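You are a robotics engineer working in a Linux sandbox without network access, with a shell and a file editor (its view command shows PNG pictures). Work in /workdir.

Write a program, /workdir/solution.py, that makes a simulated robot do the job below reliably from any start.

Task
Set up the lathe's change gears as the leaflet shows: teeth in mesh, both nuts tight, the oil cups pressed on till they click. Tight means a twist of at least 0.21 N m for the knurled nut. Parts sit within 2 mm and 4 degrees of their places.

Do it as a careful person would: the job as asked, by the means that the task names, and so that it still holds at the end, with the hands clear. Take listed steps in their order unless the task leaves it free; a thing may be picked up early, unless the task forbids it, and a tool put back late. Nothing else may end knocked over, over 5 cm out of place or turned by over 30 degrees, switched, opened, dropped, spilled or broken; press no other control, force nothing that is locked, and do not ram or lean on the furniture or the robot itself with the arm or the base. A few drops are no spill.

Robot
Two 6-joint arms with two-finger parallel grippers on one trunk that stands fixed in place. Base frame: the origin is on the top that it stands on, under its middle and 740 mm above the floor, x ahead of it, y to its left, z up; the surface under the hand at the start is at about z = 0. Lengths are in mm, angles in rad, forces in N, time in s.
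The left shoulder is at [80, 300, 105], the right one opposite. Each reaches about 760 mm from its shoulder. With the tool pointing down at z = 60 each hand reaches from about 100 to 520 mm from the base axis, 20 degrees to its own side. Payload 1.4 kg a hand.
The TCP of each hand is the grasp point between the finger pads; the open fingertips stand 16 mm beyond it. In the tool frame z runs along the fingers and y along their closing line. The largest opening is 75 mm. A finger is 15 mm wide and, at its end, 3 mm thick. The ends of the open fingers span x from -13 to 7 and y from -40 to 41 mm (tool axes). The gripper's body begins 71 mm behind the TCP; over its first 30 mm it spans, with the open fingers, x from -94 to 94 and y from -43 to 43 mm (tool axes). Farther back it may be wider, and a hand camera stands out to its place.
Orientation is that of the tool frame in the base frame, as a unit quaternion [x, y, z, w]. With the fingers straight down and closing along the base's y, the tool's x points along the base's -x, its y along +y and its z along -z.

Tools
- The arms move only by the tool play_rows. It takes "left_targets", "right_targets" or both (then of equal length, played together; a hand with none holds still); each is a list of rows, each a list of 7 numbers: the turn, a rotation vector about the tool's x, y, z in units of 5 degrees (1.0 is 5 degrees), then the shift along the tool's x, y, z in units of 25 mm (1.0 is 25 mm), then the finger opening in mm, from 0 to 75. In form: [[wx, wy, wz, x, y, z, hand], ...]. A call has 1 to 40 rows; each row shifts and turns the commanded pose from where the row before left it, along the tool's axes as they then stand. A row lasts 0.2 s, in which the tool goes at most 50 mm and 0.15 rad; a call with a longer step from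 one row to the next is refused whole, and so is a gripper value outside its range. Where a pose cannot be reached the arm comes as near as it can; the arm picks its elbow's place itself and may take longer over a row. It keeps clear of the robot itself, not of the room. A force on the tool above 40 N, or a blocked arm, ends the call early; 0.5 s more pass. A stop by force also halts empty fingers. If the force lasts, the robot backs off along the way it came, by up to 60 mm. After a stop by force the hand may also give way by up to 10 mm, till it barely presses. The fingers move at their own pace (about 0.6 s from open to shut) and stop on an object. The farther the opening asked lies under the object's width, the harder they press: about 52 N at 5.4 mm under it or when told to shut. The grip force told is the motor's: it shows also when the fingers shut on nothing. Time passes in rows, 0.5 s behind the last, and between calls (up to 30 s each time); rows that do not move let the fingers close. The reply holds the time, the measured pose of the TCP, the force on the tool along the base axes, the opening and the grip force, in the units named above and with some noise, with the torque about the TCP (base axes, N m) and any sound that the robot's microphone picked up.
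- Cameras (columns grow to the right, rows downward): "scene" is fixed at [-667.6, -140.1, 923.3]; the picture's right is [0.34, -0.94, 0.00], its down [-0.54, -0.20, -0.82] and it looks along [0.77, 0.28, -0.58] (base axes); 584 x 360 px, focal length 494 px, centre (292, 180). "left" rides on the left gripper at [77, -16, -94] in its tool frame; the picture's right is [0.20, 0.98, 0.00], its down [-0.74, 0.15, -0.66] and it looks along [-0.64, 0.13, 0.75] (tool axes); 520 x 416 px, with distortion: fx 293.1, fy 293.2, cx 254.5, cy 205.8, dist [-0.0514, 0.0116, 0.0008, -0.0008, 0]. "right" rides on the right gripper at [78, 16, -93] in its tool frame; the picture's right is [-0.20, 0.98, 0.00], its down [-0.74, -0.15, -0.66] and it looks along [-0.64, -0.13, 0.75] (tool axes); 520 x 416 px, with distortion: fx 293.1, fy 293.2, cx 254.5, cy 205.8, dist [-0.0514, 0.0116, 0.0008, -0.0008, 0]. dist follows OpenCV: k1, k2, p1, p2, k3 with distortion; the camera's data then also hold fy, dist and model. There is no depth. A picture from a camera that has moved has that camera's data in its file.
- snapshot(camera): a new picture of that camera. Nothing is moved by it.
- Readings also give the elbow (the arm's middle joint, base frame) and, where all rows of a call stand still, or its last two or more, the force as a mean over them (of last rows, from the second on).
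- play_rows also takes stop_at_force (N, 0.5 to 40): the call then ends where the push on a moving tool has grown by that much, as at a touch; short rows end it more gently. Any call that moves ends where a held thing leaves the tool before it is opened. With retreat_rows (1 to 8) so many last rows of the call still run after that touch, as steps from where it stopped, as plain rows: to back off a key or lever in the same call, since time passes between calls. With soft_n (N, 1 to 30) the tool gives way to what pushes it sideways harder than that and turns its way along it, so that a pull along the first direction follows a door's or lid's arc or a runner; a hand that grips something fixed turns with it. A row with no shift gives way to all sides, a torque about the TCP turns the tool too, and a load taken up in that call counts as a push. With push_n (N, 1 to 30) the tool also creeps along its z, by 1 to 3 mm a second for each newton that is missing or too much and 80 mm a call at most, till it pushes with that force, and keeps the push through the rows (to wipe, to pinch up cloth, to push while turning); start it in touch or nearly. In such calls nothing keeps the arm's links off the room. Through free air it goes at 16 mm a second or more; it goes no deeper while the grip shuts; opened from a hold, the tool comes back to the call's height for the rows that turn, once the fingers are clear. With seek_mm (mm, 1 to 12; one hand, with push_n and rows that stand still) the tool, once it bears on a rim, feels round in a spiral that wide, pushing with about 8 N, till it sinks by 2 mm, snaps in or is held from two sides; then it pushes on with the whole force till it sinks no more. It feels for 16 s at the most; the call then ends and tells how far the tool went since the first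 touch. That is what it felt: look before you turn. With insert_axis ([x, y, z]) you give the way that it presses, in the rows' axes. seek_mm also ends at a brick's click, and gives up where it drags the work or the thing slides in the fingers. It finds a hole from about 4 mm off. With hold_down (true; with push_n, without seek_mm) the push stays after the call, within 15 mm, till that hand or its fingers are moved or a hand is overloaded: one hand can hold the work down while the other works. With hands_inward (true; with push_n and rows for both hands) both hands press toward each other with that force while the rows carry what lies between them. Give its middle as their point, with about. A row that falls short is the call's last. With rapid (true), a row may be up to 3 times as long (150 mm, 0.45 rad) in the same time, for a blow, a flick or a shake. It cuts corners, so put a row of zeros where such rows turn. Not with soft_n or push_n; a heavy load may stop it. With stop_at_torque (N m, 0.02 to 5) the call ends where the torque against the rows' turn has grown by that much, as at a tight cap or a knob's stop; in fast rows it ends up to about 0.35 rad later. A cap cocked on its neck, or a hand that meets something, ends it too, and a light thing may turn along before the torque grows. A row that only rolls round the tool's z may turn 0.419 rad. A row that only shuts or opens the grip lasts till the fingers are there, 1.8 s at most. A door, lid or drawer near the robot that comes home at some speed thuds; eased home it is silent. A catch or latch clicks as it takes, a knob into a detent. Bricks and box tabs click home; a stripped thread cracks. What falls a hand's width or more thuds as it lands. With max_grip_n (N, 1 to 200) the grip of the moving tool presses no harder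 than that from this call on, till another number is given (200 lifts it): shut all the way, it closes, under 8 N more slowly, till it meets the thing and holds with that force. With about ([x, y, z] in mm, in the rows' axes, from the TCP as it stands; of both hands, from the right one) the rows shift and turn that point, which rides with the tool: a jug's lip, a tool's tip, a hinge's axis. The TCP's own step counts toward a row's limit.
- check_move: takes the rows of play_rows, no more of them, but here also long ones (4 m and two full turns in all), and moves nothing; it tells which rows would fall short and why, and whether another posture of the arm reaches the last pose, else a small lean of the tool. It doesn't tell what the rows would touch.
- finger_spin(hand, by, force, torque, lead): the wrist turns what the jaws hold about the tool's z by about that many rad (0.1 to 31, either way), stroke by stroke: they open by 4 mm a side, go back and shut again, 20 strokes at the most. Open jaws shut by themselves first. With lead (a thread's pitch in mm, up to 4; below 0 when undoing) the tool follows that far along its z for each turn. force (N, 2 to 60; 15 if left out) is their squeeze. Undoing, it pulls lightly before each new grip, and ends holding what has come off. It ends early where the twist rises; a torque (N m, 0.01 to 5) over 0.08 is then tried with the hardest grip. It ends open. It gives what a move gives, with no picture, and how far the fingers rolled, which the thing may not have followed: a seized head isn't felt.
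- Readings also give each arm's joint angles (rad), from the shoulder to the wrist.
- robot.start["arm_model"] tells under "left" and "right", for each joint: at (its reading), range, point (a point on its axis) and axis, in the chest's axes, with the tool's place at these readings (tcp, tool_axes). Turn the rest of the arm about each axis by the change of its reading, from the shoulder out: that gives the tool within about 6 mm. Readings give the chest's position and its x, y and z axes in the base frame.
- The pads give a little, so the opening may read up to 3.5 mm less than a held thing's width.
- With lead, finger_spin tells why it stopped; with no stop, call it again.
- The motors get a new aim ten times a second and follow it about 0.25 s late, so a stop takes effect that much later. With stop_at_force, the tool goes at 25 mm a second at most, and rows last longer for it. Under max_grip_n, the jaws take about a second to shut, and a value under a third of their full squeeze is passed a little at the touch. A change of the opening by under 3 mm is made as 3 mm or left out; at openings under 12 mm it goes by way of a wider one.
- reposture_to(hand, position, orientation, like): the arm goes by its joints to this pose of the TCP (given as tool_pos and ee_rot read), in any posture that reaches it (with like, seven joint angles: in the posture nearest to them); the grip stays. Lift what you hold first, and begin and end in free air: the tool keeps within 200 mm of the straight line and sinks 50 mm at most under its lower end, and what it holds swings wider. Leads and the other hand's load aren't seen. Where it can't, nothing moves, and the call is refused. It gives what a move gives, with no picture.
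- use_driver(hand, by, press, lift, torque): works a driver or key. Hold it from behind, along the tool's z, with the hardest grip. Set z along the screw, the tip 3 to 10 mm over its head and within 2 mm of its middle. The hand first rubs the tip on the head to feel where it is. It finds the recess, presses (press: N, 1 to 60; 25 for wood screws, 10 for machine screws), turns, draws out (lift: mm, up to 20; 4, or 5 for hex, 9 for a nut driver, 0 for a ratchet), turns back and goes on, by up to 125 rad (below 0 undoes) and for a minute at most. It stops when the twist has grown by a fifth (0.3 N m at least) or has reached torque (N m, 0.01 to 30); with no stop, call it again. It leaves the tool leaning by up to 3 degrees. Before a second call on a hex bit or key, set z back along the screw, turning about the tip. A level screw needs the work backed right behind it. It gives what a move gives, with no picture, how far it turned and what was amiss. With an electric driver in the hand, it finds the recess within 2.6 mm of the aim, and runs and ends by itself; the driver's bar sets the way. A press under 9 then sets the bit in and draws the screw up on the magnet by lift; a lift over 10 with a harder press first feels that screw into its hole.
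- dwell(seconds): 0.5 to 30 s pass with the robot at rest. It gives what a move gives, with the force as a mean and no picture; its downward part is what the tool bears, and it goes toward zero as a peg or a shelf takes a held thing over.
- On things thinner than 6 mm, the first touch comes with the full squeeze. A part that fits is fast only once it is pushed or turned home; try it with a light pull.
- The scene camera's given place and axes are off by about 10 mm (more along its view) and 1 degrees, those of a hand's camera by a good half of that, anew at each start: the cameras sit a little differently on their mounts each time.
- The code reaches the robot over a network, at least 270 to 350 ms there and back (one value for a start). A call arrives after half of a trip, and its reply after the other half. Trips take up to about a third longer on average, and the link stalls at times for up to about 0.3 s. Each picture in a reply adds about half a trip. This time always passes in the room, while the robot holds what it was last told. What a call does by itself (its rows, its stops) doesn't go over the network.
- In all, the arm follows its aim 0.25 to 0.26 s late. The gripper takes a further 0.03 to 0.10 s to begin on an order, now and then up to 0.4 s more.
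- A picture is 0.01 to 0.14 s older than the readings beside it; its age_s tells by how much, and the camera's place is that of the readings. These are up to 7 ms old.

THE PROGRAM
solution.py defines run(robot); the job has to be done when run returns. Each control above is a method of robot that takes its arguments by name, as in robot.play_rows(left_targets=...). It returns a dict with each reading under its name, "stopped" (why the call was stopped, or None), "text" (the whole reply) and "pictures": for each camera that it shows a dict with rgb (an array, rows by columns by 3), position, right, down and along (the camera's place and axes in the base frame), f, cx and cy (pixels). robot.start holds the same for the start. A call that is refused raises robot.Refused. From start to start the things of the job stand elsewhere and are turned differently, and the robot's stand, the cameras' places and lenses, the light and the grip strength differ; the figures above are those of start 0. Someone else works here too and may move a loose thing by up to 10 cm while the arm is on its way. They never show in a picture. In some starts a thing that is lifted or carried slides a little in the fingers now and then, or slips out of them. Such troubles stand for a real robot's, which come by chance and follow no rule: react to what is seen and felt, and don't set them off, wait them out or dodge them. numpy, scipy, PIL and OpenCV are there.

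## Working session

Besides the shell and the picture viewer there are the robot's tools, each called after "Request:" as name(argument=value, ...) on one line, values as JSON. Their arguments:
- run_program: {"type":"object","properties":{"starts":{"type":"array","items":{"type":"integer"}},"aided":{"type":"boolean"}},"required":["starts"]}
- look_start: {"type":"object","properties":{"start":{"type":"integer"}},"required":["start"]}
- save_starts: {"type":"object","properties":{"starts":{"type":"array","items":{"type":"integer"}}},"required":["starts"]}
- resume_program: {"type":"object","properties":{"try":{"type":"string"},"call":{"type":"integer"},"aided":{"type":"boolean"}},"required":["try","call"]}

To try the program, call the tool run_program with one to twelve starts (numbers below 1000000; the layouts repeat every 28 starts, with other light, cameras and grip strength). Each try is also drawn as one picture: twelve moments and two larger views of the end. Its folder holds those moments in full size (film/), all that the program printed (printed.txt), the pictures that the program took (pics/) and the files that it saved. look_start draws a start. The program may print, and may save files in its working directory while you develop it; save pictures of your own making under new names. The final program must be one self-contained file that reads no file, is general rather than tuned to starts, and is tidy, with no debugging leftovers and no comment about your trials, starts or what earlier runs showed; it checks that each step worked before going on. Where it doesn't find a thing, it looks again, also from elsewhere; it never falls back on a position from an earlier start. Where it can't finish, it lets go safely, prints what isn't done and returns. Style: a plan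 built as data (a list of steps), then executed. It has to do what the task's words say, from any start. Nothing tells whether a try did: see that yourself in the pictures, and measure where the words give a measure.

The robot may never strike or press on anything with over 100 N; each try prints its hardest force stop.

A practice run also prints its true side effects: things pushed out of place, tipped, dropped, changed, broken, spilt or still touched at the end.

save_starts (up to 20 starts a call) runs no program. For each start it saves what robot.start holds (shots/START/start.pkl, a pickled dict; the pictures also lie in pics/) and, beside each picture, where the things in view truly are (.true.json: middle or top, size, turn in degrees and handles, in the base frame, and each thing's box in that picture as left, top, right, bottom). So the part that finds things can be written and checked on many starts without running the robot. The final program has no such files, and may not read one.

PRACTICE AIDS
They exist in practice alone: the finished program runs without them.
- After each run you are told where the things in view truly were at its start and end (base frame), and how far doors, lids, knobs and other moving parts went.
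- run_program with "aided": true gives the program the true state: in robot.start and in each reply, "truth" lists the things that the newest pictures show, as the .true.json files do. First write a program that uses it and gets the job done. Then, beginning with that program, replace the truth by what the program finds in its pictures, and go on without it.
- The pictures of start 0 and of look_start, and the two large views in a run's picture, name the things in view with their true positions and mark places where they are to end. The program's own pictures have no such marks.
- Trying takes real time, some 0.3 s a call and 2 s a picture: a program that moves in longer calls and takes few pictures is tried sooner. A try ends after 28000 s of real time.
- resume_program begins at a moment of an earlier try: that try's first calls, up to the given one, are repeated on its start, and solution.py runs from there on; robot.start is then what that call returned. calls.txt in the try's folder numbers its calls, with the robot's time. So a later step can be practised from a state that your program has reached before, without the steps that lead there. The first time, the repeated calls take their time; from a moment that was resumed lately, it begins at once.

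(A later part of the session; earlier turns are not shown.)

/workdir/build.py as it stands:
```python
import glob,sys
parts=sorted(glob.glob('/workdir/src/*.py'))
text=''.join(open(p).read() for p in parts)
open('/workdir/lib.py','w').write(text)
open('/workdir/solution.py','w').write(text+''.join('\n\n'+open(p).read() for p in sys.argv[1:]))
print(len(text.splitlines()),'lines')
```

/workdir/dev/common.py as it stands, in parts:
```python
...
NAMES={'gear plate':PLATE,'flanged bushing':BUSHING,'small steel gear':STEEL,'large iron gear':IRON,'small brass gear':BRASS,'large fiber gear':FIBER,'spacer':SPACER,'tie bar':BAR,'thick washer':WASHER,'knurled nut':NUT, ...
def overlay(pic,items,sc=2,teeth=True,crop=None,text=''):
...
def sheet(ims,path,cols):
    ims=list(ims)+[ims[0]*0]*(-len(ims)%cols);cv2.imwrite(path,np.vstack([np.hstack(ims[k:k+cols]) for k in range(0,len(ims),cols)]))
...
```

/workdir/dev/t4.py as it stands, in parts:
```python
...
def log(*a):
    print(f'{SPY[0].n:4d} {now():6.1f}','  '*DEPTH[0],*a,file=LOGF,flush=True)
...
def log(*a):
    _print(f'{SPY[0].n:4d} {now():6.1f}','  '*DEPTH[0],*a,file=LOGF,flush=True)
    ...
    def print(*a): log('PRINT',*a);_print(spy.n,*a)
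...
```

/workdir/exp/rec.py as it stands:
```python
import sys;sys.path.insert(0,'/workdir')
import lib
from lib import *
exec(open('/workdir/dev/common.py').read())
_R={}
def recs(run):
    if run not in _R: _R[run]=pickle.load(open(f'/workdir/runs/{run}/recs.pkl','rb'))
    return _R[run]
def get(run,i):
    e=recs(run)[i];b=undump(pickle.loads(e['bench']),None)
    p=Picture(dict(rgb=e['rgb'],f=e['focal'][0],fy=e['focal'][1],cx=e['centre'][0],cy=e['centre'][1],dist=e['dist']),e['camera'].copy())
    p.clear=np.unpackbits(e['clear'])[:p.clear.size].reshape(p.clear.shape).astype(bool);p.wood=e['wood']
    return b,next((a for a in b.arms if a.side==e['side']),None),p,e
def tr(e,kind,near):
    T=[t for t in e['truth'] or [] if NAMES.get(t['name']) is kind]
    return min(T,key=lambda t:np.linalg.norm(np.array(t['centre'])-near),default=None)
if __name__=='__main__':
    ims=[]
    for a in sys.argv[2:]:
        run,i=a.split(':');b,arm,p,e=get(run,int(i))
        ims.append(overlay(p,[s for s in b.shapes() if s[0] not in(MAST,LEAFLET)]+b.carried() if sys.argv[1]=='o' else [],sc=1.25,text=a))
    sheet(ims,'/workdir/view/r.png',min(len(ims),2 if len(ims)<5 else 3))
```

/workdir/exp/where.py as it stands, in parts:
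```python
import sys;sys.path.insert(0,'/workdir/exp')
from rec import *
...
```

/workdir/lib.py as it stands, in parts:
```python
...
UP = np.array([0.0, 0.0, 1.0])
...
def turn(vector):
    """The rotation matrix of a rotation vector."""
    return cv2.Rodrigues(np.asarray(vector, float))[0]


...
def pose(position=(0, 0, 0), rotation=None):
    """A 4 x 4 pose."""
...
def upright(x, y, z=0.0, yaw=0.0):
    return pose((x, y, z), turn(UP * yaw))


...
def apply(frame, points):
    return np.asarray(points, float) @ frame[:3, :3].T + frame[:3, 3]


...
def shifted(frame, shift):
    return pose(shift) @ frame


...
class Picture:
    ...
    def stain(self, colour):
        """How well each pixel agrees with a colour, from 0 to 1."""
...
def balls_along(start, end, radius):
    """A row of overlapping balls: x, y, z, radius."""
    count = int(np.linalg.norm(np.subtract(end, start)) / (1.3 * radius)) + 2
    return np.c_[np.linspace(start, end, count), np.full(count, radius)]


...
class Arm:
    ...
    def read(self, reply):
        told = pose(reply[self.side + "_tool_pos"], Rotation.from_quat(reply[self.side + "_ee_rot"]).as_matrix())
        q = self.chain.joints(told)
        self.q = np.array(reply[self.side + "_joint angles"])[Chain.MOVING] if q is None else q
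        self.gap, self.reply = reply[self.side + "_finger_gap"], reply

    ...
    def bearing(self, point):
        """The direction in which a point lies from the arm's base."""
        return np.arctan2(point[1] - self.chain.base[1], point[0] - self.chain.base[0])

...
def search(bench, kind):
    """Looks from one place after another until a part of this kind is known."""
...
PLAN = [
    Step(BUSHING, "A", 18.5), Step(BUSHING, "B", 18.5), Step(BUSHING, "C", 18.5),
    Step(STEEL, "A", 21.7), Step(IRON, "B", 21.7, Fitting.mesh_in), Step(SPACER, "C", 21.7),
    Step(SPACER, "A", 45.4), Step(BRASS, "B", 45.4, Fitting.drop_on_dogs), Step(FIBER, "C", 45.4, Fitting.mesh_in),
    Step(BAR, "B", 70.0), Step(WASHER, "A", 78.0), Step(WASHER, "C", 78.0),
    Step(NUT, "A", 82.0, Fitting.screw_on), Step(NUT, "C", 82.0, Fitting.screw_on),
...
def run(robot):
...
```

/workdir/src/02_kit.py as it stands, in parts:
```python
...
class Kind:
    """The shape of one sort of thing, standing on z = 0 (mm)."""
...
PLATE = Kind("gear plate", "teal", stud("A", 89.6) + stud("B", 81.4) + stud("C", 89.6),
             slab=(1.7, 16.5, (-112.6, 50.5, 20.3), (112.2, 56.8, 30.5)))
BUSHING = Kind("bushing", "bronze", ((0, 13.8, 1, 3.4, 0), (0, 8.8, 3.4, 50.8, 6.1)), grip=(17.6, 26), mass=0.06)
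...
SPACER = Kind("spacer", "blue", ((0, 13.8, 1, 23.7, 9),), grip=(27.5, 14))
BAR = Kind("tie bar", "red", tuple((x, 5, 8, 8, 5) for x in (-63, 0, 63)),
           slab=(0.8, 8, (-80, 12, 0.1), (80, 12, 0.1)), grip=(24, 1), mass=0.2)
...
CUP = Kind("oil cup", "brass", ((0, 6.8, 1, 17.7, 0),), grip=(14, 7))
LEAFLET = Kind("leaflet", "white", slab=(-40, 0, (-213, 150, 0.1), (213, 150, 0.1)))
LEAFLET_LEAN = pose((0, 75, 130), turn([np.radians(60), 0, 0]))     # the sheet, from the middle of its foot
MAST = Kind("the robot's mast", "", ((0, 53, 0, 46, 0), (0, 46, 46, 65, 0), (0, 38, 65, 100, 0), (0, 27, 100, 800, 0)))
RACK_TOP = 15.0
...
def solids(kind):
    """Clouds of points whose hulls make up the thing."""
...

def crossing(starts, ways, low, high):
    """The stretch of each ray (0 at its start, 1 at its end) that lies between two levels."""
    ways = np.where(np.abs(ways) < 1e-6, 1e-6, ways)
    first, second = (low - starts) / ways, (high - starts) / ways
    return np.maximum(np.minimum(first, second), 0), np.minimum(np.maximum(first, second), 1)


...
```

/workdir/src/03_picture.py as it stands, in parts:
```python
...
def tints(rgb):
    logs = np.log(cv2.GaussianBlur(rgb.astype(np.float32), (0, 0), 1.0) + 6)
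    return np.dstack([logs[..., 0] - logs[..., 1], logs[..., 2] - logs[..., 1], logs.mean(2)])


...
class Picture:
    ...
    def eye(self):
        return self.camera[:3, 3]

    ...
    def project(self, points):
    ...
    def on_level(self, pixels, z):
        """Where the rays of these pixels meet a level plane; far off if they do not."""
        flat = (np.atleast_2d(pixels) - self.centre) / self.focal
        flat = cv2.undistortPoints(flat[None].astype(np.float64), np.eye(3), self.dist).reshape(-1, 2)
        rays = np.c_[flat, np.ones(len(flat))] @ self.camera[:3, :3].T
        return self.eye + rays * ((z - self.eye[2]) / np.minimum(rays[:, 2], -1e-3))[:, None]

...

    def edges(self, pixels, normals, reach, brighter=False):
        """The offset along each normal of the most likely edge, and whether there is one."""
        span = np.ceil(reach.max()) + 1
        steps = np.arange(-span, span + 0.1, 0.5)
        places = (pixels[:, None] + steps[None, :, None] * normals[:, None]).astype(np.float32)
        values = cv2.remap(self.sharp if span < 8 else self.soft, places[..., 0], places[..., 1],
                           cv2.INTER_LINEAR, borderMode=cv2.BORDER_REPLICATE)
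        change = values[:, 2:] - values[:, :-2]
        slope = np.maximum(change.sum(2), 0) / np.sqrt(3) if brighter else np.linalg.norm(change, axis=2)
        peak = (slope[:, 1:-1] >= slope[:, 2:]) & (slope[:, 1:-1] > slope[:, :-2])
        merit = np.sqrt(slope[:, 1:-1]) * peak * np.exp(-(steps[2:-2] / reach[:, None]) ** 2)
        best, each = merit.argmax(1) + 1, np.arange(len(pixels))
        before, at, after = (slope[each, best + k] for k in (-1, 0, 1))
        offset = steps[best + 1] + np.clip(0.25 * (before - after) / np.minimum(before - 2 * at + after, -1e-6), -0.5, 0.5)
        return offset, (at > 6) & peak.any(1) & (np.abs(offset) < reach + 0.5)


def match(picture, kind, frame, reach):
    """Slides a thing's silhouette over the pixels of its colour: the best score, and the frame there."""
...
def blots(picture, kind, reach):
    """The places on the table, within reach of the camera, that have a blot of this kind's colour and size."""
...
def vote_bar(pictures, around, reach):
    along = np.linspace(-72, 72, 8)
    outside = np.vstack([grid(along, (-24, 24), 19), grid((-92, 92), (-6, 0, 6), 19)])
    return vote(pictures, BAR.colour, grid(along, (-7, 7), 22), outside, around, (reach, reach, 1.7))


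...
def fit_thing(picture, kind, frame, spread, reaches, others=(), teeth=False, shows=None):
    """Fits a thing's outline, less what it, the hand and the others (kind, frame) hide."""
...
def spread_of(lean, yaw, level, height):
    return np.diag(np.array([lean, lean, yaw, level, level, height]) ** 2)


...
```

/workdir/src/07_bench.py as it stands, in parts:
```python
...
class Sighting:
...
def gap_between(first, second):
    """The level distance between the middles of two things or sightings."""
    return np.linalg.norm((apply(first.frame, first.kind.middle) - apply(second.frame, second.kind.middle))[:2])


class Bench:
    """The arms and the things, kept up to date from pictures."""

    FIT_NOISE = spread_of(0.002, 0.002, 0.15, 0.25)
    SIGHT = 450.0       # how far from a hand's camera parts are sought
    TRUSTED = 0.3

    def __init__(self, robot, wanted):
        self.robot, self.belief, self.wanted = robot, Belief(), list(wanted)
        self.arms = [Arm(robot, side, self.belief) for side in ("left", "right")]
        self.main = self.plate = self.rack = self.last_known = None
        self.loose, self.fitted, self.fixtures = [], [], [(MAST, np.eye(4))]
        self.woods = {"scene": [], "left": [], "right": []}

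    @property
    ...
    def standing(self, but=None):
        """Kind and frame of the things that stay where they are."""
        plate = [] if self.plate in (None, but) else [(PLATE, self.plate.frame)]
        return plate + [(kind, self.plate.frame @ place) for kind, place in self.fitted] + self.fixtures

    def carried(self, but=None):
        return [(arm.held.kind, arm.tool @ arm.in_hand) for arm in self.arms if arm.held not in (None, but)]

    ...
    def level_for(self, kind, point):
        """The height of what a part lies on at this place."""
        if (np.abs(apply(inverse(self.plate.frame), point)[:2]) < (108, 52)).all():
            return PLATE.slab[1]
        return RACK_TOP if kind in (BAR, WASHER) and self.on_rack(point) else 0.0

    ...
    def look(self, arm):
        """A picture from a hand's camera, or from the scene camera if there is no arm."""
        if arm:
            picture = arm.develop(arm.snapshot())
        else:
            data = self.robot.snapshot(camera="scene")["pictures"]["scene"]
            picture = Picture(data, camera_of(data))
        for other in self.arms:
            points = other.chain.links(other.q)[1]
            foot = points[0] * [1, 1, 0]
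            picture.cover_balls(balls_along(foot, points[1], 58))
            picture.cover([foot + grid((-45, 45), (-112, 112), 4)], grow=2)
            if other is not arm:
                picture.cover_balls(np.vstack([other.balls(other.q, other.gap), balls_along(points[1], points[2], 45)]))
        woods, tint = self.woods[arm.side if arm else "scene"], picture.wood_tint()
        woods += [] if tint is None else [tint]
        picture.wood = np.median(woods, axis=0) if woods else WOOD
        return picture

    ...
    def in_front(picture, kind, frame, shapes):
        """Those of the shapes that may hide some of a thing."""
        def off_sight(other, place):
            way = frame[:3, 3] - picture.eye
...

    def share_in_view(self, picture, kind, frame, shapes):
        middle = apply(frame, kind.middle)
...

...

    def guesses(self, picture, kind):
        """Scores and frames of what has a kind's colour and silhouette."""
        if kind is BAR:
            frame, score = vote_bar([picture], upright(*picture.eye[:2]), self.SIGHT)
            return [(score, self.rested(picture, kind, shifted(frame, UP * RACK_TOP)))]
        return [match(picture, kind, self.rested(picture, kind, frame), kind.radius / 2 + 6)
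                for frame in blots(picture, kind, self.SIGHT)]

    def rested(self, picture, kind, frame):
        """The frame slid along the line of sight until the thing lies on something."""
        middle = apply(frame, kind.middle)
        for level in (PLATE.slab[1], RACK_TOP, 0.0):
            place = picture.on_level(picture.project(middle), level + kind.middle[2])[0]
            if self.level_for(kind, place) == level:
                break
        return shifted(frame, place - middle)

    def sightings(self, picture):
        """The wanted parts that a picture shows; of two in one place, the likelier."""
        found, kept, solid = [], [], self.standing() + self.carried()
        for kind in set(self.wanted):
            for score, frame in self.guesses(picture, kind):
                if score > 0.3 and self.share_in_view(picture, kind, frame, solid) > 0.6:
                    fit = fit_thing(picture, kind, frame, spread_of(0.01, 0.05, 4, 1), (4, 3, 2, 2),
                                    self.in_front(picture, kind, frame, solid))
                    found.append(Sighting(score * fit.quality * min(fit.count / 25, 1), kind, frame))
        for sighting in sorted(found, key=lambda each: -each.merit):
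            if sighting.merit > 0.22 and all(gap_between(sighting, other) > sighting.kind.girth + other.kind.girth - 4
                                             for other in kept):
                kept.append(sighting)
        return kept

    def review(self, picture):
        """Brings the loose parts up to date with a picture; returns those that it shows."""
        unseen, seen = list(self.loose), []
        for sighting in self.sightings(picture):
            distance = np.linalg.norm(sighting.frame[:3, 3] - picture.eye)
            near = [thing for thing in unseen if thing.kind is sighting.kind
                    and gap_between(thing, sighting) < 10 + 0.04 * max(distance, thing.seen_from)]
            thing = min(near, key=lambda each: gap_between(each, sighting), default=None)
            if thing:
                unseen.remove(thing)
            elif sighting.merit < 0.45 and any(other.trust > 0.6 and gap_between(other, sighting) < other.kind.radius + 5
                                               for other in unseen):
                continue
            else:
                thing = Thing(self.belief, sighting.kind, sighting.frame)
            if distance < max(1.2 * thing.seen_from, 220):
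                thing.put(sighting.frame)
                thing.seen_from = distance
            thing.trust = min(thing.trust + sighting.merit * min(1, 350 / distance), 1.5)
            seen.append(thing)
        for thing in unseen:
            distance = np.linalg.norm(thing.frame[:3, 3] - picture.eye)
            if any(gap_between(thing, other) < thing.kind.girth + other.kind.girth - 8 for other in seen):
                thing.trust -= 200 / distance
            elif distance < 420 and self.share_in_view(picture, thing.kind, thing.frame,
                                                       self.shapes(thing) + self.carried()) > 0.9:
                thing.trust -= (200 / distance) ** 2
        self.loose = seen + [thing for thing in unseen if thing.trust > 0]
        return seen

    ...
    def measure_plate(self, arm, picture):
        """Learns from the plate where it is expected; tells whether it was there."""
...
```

View /workdir/view/r.png

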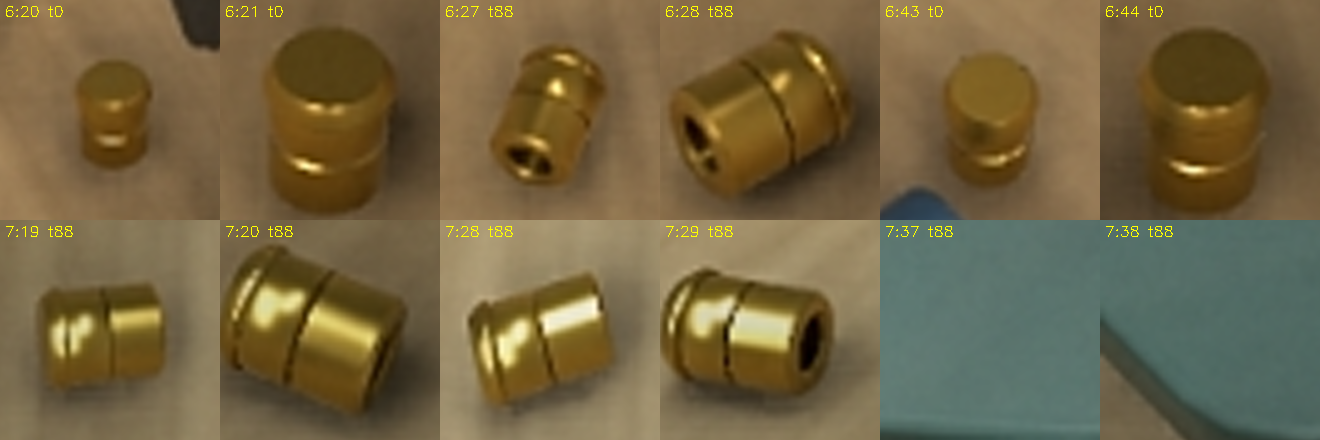

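```bash
cd /workdir; mkdir -p bak; cp -r src bak/src_046; python - <<'E'
import re
def sub(path,old,new,count=1):
    t=open(path).read()
    assert t.count(old)>=1,(path,old)
    assert count!=1 or t.count(old)==1,(path,old,t.count(old))
    open(path,'w').write(t.replace(old,new))
open('exp/ed.py','w').write('''def sub(path,old,new,count=1):
    path='/workdir/src/'+path if not path.startswith('/') else path
    t=open(path).read()
    assert t.count(old)>=1,(path,old)
    assert count!=1 or t.count(old)==1,(path,old,t.count(old))
    open(path,'w').write(t.replace(old,new))
def between(path,first,last,new):
    path='/workdir/src/'+path
    t=open(path).read();assert t.count(first)==1,(first,t.count(first));a=t.index(first);b=t.index(last,a+1) if last else len(t)
    open(path,'w').write(t[:a]+new+t[b:])
''')
E
python - <<'E'
import sys;sys.path.insert(0,'/workdir/exp')
from ed import *
# ---- kit: postures
sub('02_kit.py','''def crossing(starts''','''def stands(frame):
    return frame[2, 2] > 0.7


def lies(frame):
    return abs(frame[2, 2]) <= 0.7


def pointing(frame):
    """The direction in which the top of a lying part points."""
    return np.arctan2(frame[1, 2], frame[0, 2])


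def underside(kind, frame):
    """The height of a part's lowest point."""
    return apply(frame, np.vstack(solids(kind)))[:, 2].min() - max(frame[2, 2], 0)


def laid(kind, middle, heading, level=0.0):
    """A round part lying on a level, with its middle over a point and its top toward a heading."""
    droop = (kind.rounds[0][1] - kind.rounds[-1][1]) / kind.height
    frame = pose(middle, turn(UP * heading) @ turn([0, np.pi / 2 + droop, 0])) @ pose(-kind.middle)
    return shifted(frame, UP * (level - underside(kind, frame)))


def end_for_end(kind, frame):
    return frame @ pose(2 * kind.middle, turn([np.pi, 0, 0]))


def crossing(starts''')
sub('02_kit.py','''LEAFLET = Kind(''','''ROLLING = BUSHING, SPACER, CUP      # these may come to lie on their side
LEAFLET = Kind(''')
# ---- picture: brightness probe
sub('03_picture.py','''    def edges(self, pixels''','''    def brightness(self, points):
        column, row = np.round(self.project(points)).astype(int).T
        return self.tints[row, column, 2]

    def edges(self, pixels''')
# ---- bench
sub('07_bench.py','''        self.loose, self.fitted, self.fixtures = [], [], [(MAST, np.eye(4))]
''','''        self.loose, self.fitted, self.fixtures = [], [], [(MAST, np.eye(4))]
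        self.toppled, self.searches = set(), 0      # the kinds of which a part may lie on its side; searches in vain
''')
sub('07_bench.py','balls_along(foot, points[1], 58)','balls_along(foot, points[1], 40)')
between('07_bench.py','    def guesses(self','    def review(self','''    def guesses(self, picture, kind):
        """Scores and frames of what has a kind's colour and silhouette."""
        if kind is BAR:
            frame, score = vote_bar([picture], upright(*picture.eye[:2]), self.SIGHT)
            return [(score, self.rested(picture, kind, shifted(frame, UP * RACK_TOP)))]
        found = []
        for frame in blots(picture, kind, self.SIGHT):
            found.append(match(picture, kind, self.rested(picture, kind, frame), kind.radius / 2 + 6))
            if kind in self.toppled and kind in ROLLING:
                found += self.lying_guesses(picture, kind, frame)
        return found

    def lying_guesses(self, picture, kind, blot):
        """The same for a part on its side; of one whose ends look alike, with its top toward the main arm."""
        def attempt(heading):
            frame = shifted(laid(kind, blot[:3, 3], heading), UP * 2)
            frame = shifted(frame, UP * (kind.middle[2] - apply(frame, kind.middle)[2]))
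            return match(picture, kind, self.rested(picture, kind, frame), kind.height / 3 + 6)
        turns = np.arange(-4, 12 if kind is BUSHING else 4) + 0.5
        rough = sorted(map(attempt, self.main.bearing(blot[:3, 3]) + np.pi + turns * np.pi / 8), key=lambda each: -each[0])
        return [max([first] + [attempt(pointing(first[1]) + more) for more in (0.13, -0.13)], key=lambda each: each[0])
                for first in rough[:4] if first[0] > 0.3]

    def rested(self, picture, kind, frame):
        """The frame slid along the line of sight until the thing lies on something."""
        middle = apply(frame, kind.middle)
        rise = middle[2] - underside(kind, frame) if lies(frame) else kind.middle[2]
        for level in (PLATE.slab[1], RACK_TOP, 0.0):
            place = picture.on_level(picture.project(middle), level + rise)[0]
            if self.level_for(kind, place) == level:
                break
        return shifted(frame, place - middle)

    def sightings(self, picture):
        """The wanted parts that a picture shows; of two in one place, the likelier."""
        found, kept, solid = [], [], self.standing() + self.carried()
        for kind in set(self.wanted):
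            for score, frame in self.guesses(picture, kind):
                if score > 0.3 and self.share_in_view(picture, kind, frame, solid) > 0.6:
                    fit = fit_thing(picture, kind, frame, spread_of(0.01, 0.15 if lies(frame) else 0.05, 4, 1), (4, 3, 2, 2),
                                    self.in_front(picture, kind, frame, solid))
                    if lies(frame):
                        score, frame = 0.9 * score, laid(kind, apply(frame, kind.middle), pointing(fit.frame), underside(kind, frame))
                    found.append(Sighting(score * fit.quality * min(fit.count / 25, 1), kind, frame))
        for sighting in sorted(found, key=lambda each: -each.merit):
            if sighting.merit > 0.22 and not any(overlap(sighting, other) > 4 for other in kept):
                kept.append(sighting)
        return kept

''')
sub('07_bench.py','''class Bench:''','''def overlap(first, second):
    """By how much two things or sightings would be in each other's way."""
    reaches = [each.kind.girth + (4 if each.kind is BUSHING and lies(each.frame) else 0) for each in (first, second)]
    return sum(reaches) - gap_between(first, second)


class Bench:''')
E
python build.py; cat > exp/t_lie.py <<'E'
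import sys,re;sys.path.insert(0,'/workdir/exp')
from rec import *
ims=[]
for run in('045_start6','045_start7','045_start8'):
    for l in open(f'/workdir/runs/{run}/log.txt'):
        m=re.search(r'DROPVIEW (.*) (\d+) \[(.*)\]',l)
        if not m: continue
        b,arm,p,e=get(run,int(m[2]));at=np.array(m[3].split(),float);kind={k.name:k for k in NAMES.values()}[m[1]];t=tr(e,kind,at)
        if kind not in ROLLING or not t or np.linalg.norm(np.array(t['centre'])-at)>30: continue
        b.fixtures=[f for f in b.fixtures if f[0] is not CUP][:3];b.toppled=set(ROLLING);b.wanted=[s.kind for s in PLAN];b.measure_plate(arm,p)
        t0=time.time();S=b.sightings(p);dt=time.time()-t0
        c=np.array(t['centre'],float);near=[s for s in S if np.linalg.norm(apply(s.frame,s.kind.middle)-c)<45]
        other=[s for s in S if s not in near and lies(s.frame)] if 0 else [s for s in S if all(s is not x for x in near) and lies(s.frame)]
        f=lambda s:f"{s.kind.name[:4]} {'L%.0f'%np.degrees(pointing(s.frame)) if lies(s.frame) else 'U'} {s.merit:.2f}"
        print(run[-1],m[2],m[1][:4],t['tilt'],t['yaw'],'->',[f(s)+' '+str(np.round(apply(s.frame,s.kind.middle)-c)) for s in near],'| other lying',[f(s)+' %.0f'%np.linalg.norm(s.frame[:3,3]-p.eye)+str((tr(e,s.kind,s.frame[:3,3]) or {}).get('tilt')) for s in other],f'{dt:.1f}s')
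        if t['tilt'] in(88,90,96): ims.append(overlay(p,[(s.kind,s.frame) for s in near],sc=2,crop=(c,85),text=f"{run[-1]}:{m[2]}"))
sheet(ims,'/workdir/view/r.png',7)
E
python exp/t_lie.py
```

```text
2082 lines
6 16 bush 96 100.0 -> ['oil  U 0.71 [-1. 40. -3.]', 'bush L18 0.54 [-4. -1. -0.]', 'oil  L107 0.26 [22.  7. -5.]'] | other lying [] 1.4s
6 17 bush 96 100.0 -> ['oil  U 0.71 [ 0. 40. -3.]', 'bush L18 0.55 [ 1. -0. -0.]', 'oil  L-165 0.23 [20.  9. -5.]'] | other lying ['oil  L152 0.29 2490'] 1.0s
6 21 oil  0 -14.0 -> ['oil  U 0.62 [-1. -1. -0.]'] | other lying ['bush L18 0.52 19296', 'oil  L116 0.24 2440'] 1.3s
6 23 spac 90 37.0 -> ['spac L127 0.65 [-2. -1. -0.]'] | other lying ['bush L18 0.63 35396', 'oil  L-160 0.37 4040', 'oil  L106 0.26 3980', 'oil  L113 0.26 4290'] 2.0s
6 24 spac 90 37.0 -> ['spac L126 0.53 [-0. -1. -0.]'] | other lying ['bush L18 0.53 30396'] 0.8s
6 27 oil  88 -78.0 -> ['oil  L-166 0.75 [-0. -1. -0.]'] | other lying ['bush L18 0.62 25896', 'bush L-79 0.34 25896'] 1.7s
6 28 oil  88 -78.0 -> ['oil  L-165 0.72 [-0. -1. -0.]'] | other lying ['bush L-80 0.25 17896'] 2.1s
6 39 spac 90 -38.0 -> ['spac L52 0.54 [-1. -1. -0.]'] | other lying [] 0.6s
6 43 oil  0 70.0 -> ['oil  U 0.65 [-2. -1. -0.]', 'spac L127 0.62 [-37.  12.   5.]'] | other lying ['bush L18 0.60 32996', 'bush L-96 0.45 36196', 'oil  L-167 0.45 3510', 'oil  L-165 0.36 3780', 'oil  L-152 0.23 5210', 'oil  L-143 0.22 5180'] 2.3s
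6 44 oil  0 70.0 -> ['oil  U 0.66 [-2. -0. -0.]', 'spac L128 0.58 [-37.  13.   5.]'] | other lying ['oil  L-161 0.56 3330'] 0.7s
7 16 bush 96 100.0 -> ['bush L-123 0.49 [-1.  0.  1.]'] | other lying [] 1.9s
7 17 bush 96 100.0 -> ['bush L-124 0.54 [-3. -2.  1.]'] | other lying ['oil  L158 0.23 3250', 'bush L59 0.23 3370'] 2.3s
7 19 oil  88 58.0 -> ['oil  L149 0.48 [-2. -1. -0.]'] | other lying ['bush L-129 0.23 27896'] 1.1s
7 20 oil  88 58.0 -> ['oil  L151 0.49 [-1. -0. -0.]'] | other lying [] 0.8s
7 22 spac 180 177.0 -> ['spac U 0.87 [-2. -1. -0.]'] | other lying ['oil  L153 0.45 33288', 'bush L-124 0.27 34896'] 1.6s
7 23 spac 180 177.0 -> ['spac U 0.82 [-1.  0. -0.]'] | other lying ['bush L-124 0.55 27896', 'oil  L154 0.52 30188', 'oil  L-170 0.23 45988'] 2.2s
7 25 bush 0 23.0 -> ['bush U 0.62 [-3. -0. -1.]'] | other lying ['bush L-124 0.50 29096', 'oil  L-126 0.27 30088'] 1.5s
7 26 bush 0 23.0 -> ['bush U 0.57 [-3.  0. -1.]'] | other lying ['oil  L151 0.49 30588', 'oil  L-164 0.23 40288', 'oil  L-164 0.23 40288', 'bush L51 0.22 4150'] 2.1s
7 34 spac 0 -100.0 -> ['spac U 0.83 [-2. -2. -0.]'] | other lying [] 0.8s
7 35 spac 0 -100.0 -> ['spac U 0.79 [-1. -1. -0.]'] | other lying [] 0.9s
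7 46 bush 96 -90.0 -> ['bush L-15 0.64 [-4. -1. -0.]'] | other lying [] 0.7s
7 47 bush 96 -90.0 -> ['bush L-14 0.50 [-2. -3. -0.]', 'oil  L160 0.23 [19. -4. -5.]'] | other lying [] 1.0s
8 16 bush 96 -142.0 -> ['bush U 0.50 [ 2. 26. 13.]'] | other lying [] 1.3s
8 17 bush 96 -142.0 -> [] | other lying ['bush L65 0.28 1880'] 1.4s
8 22 spac 180 -53.0 -> ['spac U 0.83 [-1. -1. -0.]'] | other lying [] 0.8s
8 23 spac 180 -53.0 -> ['spac U 0.83 [-2. -0. -0.]'] | other lying ['oil  L-140 0.34 3500', 'oil  L-152 0.25 4980', 'oil  L-145 0.25 5010'] 2.1s
8 26 bush 96 52.0 -> ['knur U 0.54 [21. 13. -5.]', 'oil  L49 0.24 [-16.  11.  -5.]'] | other lying [] 1.2s
8 27 bush 96 52.0 -> ['knur U 0.62 [23. 13. -5.]', 'bush L134 0.25 [-3. -1. -0.]'] | other lying [] 1.4s
8 29 oil  88 28.0 -> ['oil  L124 0.64 [-2. -2. -0.]'] | other lying [] 0.5s
8 30 oil  88 28.0 -> ['oil  L124 0.57 [-0. -1. -0.]'] | other lying [] 0.6s
8 39 spac 90 74.0 -> ['spac L162 0.59 [-1. -2. -0.]'] | other lying ['oil  L122 0.61 34588'] 1.3s
8 40 spac 90 74.0 -> ['spac L165 0.60 [-1. -2. -0.]'] | other lying ['oil  L142 0.29 1530'] 1.5s
8 42 oil  0 18.0 -> ['oil  U 0.70 [-2. -1. -0.]'] | other lying ['oil  L126 0.23 3560', 'oil  L-67 0.22 3420'] 1.5s
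8 43 oil  0 18.0 -> ['oil  U 0.69 [-2. -1. -0.]'] | other lying ['oil  L115 0.22 2360'] 1.1s
```

View /workdir/view/r.png

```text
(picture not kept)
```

```bash
cd /workdir
python - <<'E'
import sys,re;sys.path.insert(0,'/workdir/exp')
from rec import *
np.set_printoptions(precision=2)
ims=[[],[]]
for run,i,c,col in(('045_start8',16,(463,381,12),'bronze'),('045_start8',17,(463,381,12),'bronze'),('045_start8',26,(162,60,12),'bronze'),('045_start8',27,(162,60,12),'bronze'),('045_start7',16,(365,317,11),'bronze'),('046_start18',11,(151,276,7),'black')):
    b,arm,p,e=get(run,i);c=np.array(c,float)
    ims[0].append(overlay(p,[],sc=2,crop=(c,100)))
    u=np.round(p.project(c)[0]).astype(int)
    print(run,i,'wood',p.wood);
    T=(p.tints-p.wood)
    if i in(16,26) and run[-1]=='8' or col=='black':
        pts=[(u[0],u[1]+k) for k in range(-12,13,3)] if i!=26 else [(u[0]+k,u[1]) for k in range(-12,13,3)]
        print('  ',*[f"{T[y,x]}" for x,y in pts]);print('  ',*[p.rgb[y,x] for x,y in pts])
    p.rgb=np.dstack([(p.stain(col)*255).astype(np.uint8)]*3);ims[1].append(overlay(p,[],sc=2,crop=(c,100)))
sheet(ims[0]+ims[1],'view/r.png',6)
E
```

```text
045_start8 16 wood [ 0.12 -0.22  5.01]
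   [ 0.26 -0.41 -0.63] [ 0.24 -0.48 -0.47] [ 0.03 -0.23  0.23] [-0.03 -0.24  0.33] [-0.04 -0.22  0.36] [ 0.1  -0.31 -0.01] [ 0.24 -0.48 -0.72] [ 0.16 -0.22 -0.62] [ 0.04 -0.01 -0.4 ]
   [122  80  38] [136  92  40] [250 213 138] [250 225 137] [255 242 157] [200 157  88] [106  72  33] [103  75  46] [116  99  79]
045_start8 17 wood [ 0.12 -0.22  5.  ]
045_start8 26 wood [ 0.12 -0.22  5.02]
   [ 0.18 -0.28 -0.5 ] [ 0.18 -0.33 -0.39] [ 0.2  -0.4  -0.41] [ 0.17 -0.36 -0.18] [ 0.19 -0.38 -0.34] [ 0.2  -0.42 -0.69] [ 0.19 -0.38 -0.97] [ 0.13 -0.19 -1.4 ] [-0.09  0.26 -1.22]
   [120  84  45] [151 110  62] [141 101  50] [186 138  75] [155 112  58] [108  77  38] [82 59 31] [45 35 21] [38 38 40]
045_start8 27 wood [ 0.12 -0.22  5.02]
045_start7 16 wood [ 0.11 -0.28  4.9 ]
046_start18 11 wood [ 0.12 -0.28  5.  ]
   [-0.16  0.37 -0.15] [-0.15  0.33 -0.18] [-0.1   0.26 -0.3 ] [-0.12  0.22 -0.36] [-0.09  0.22 -0.52] [-0.05  0.16 -1.08] [-0.09  0.22 -1.19] [-0.15  0.36 -0.28] [-0.15  0.36 -0.23]
   [113 118 130] [115 119 126] [106 103 100] [ 99 100  94] [85 82 78] [45 39 34] [29 27 23] [107 110 121] [105 107 117]
```

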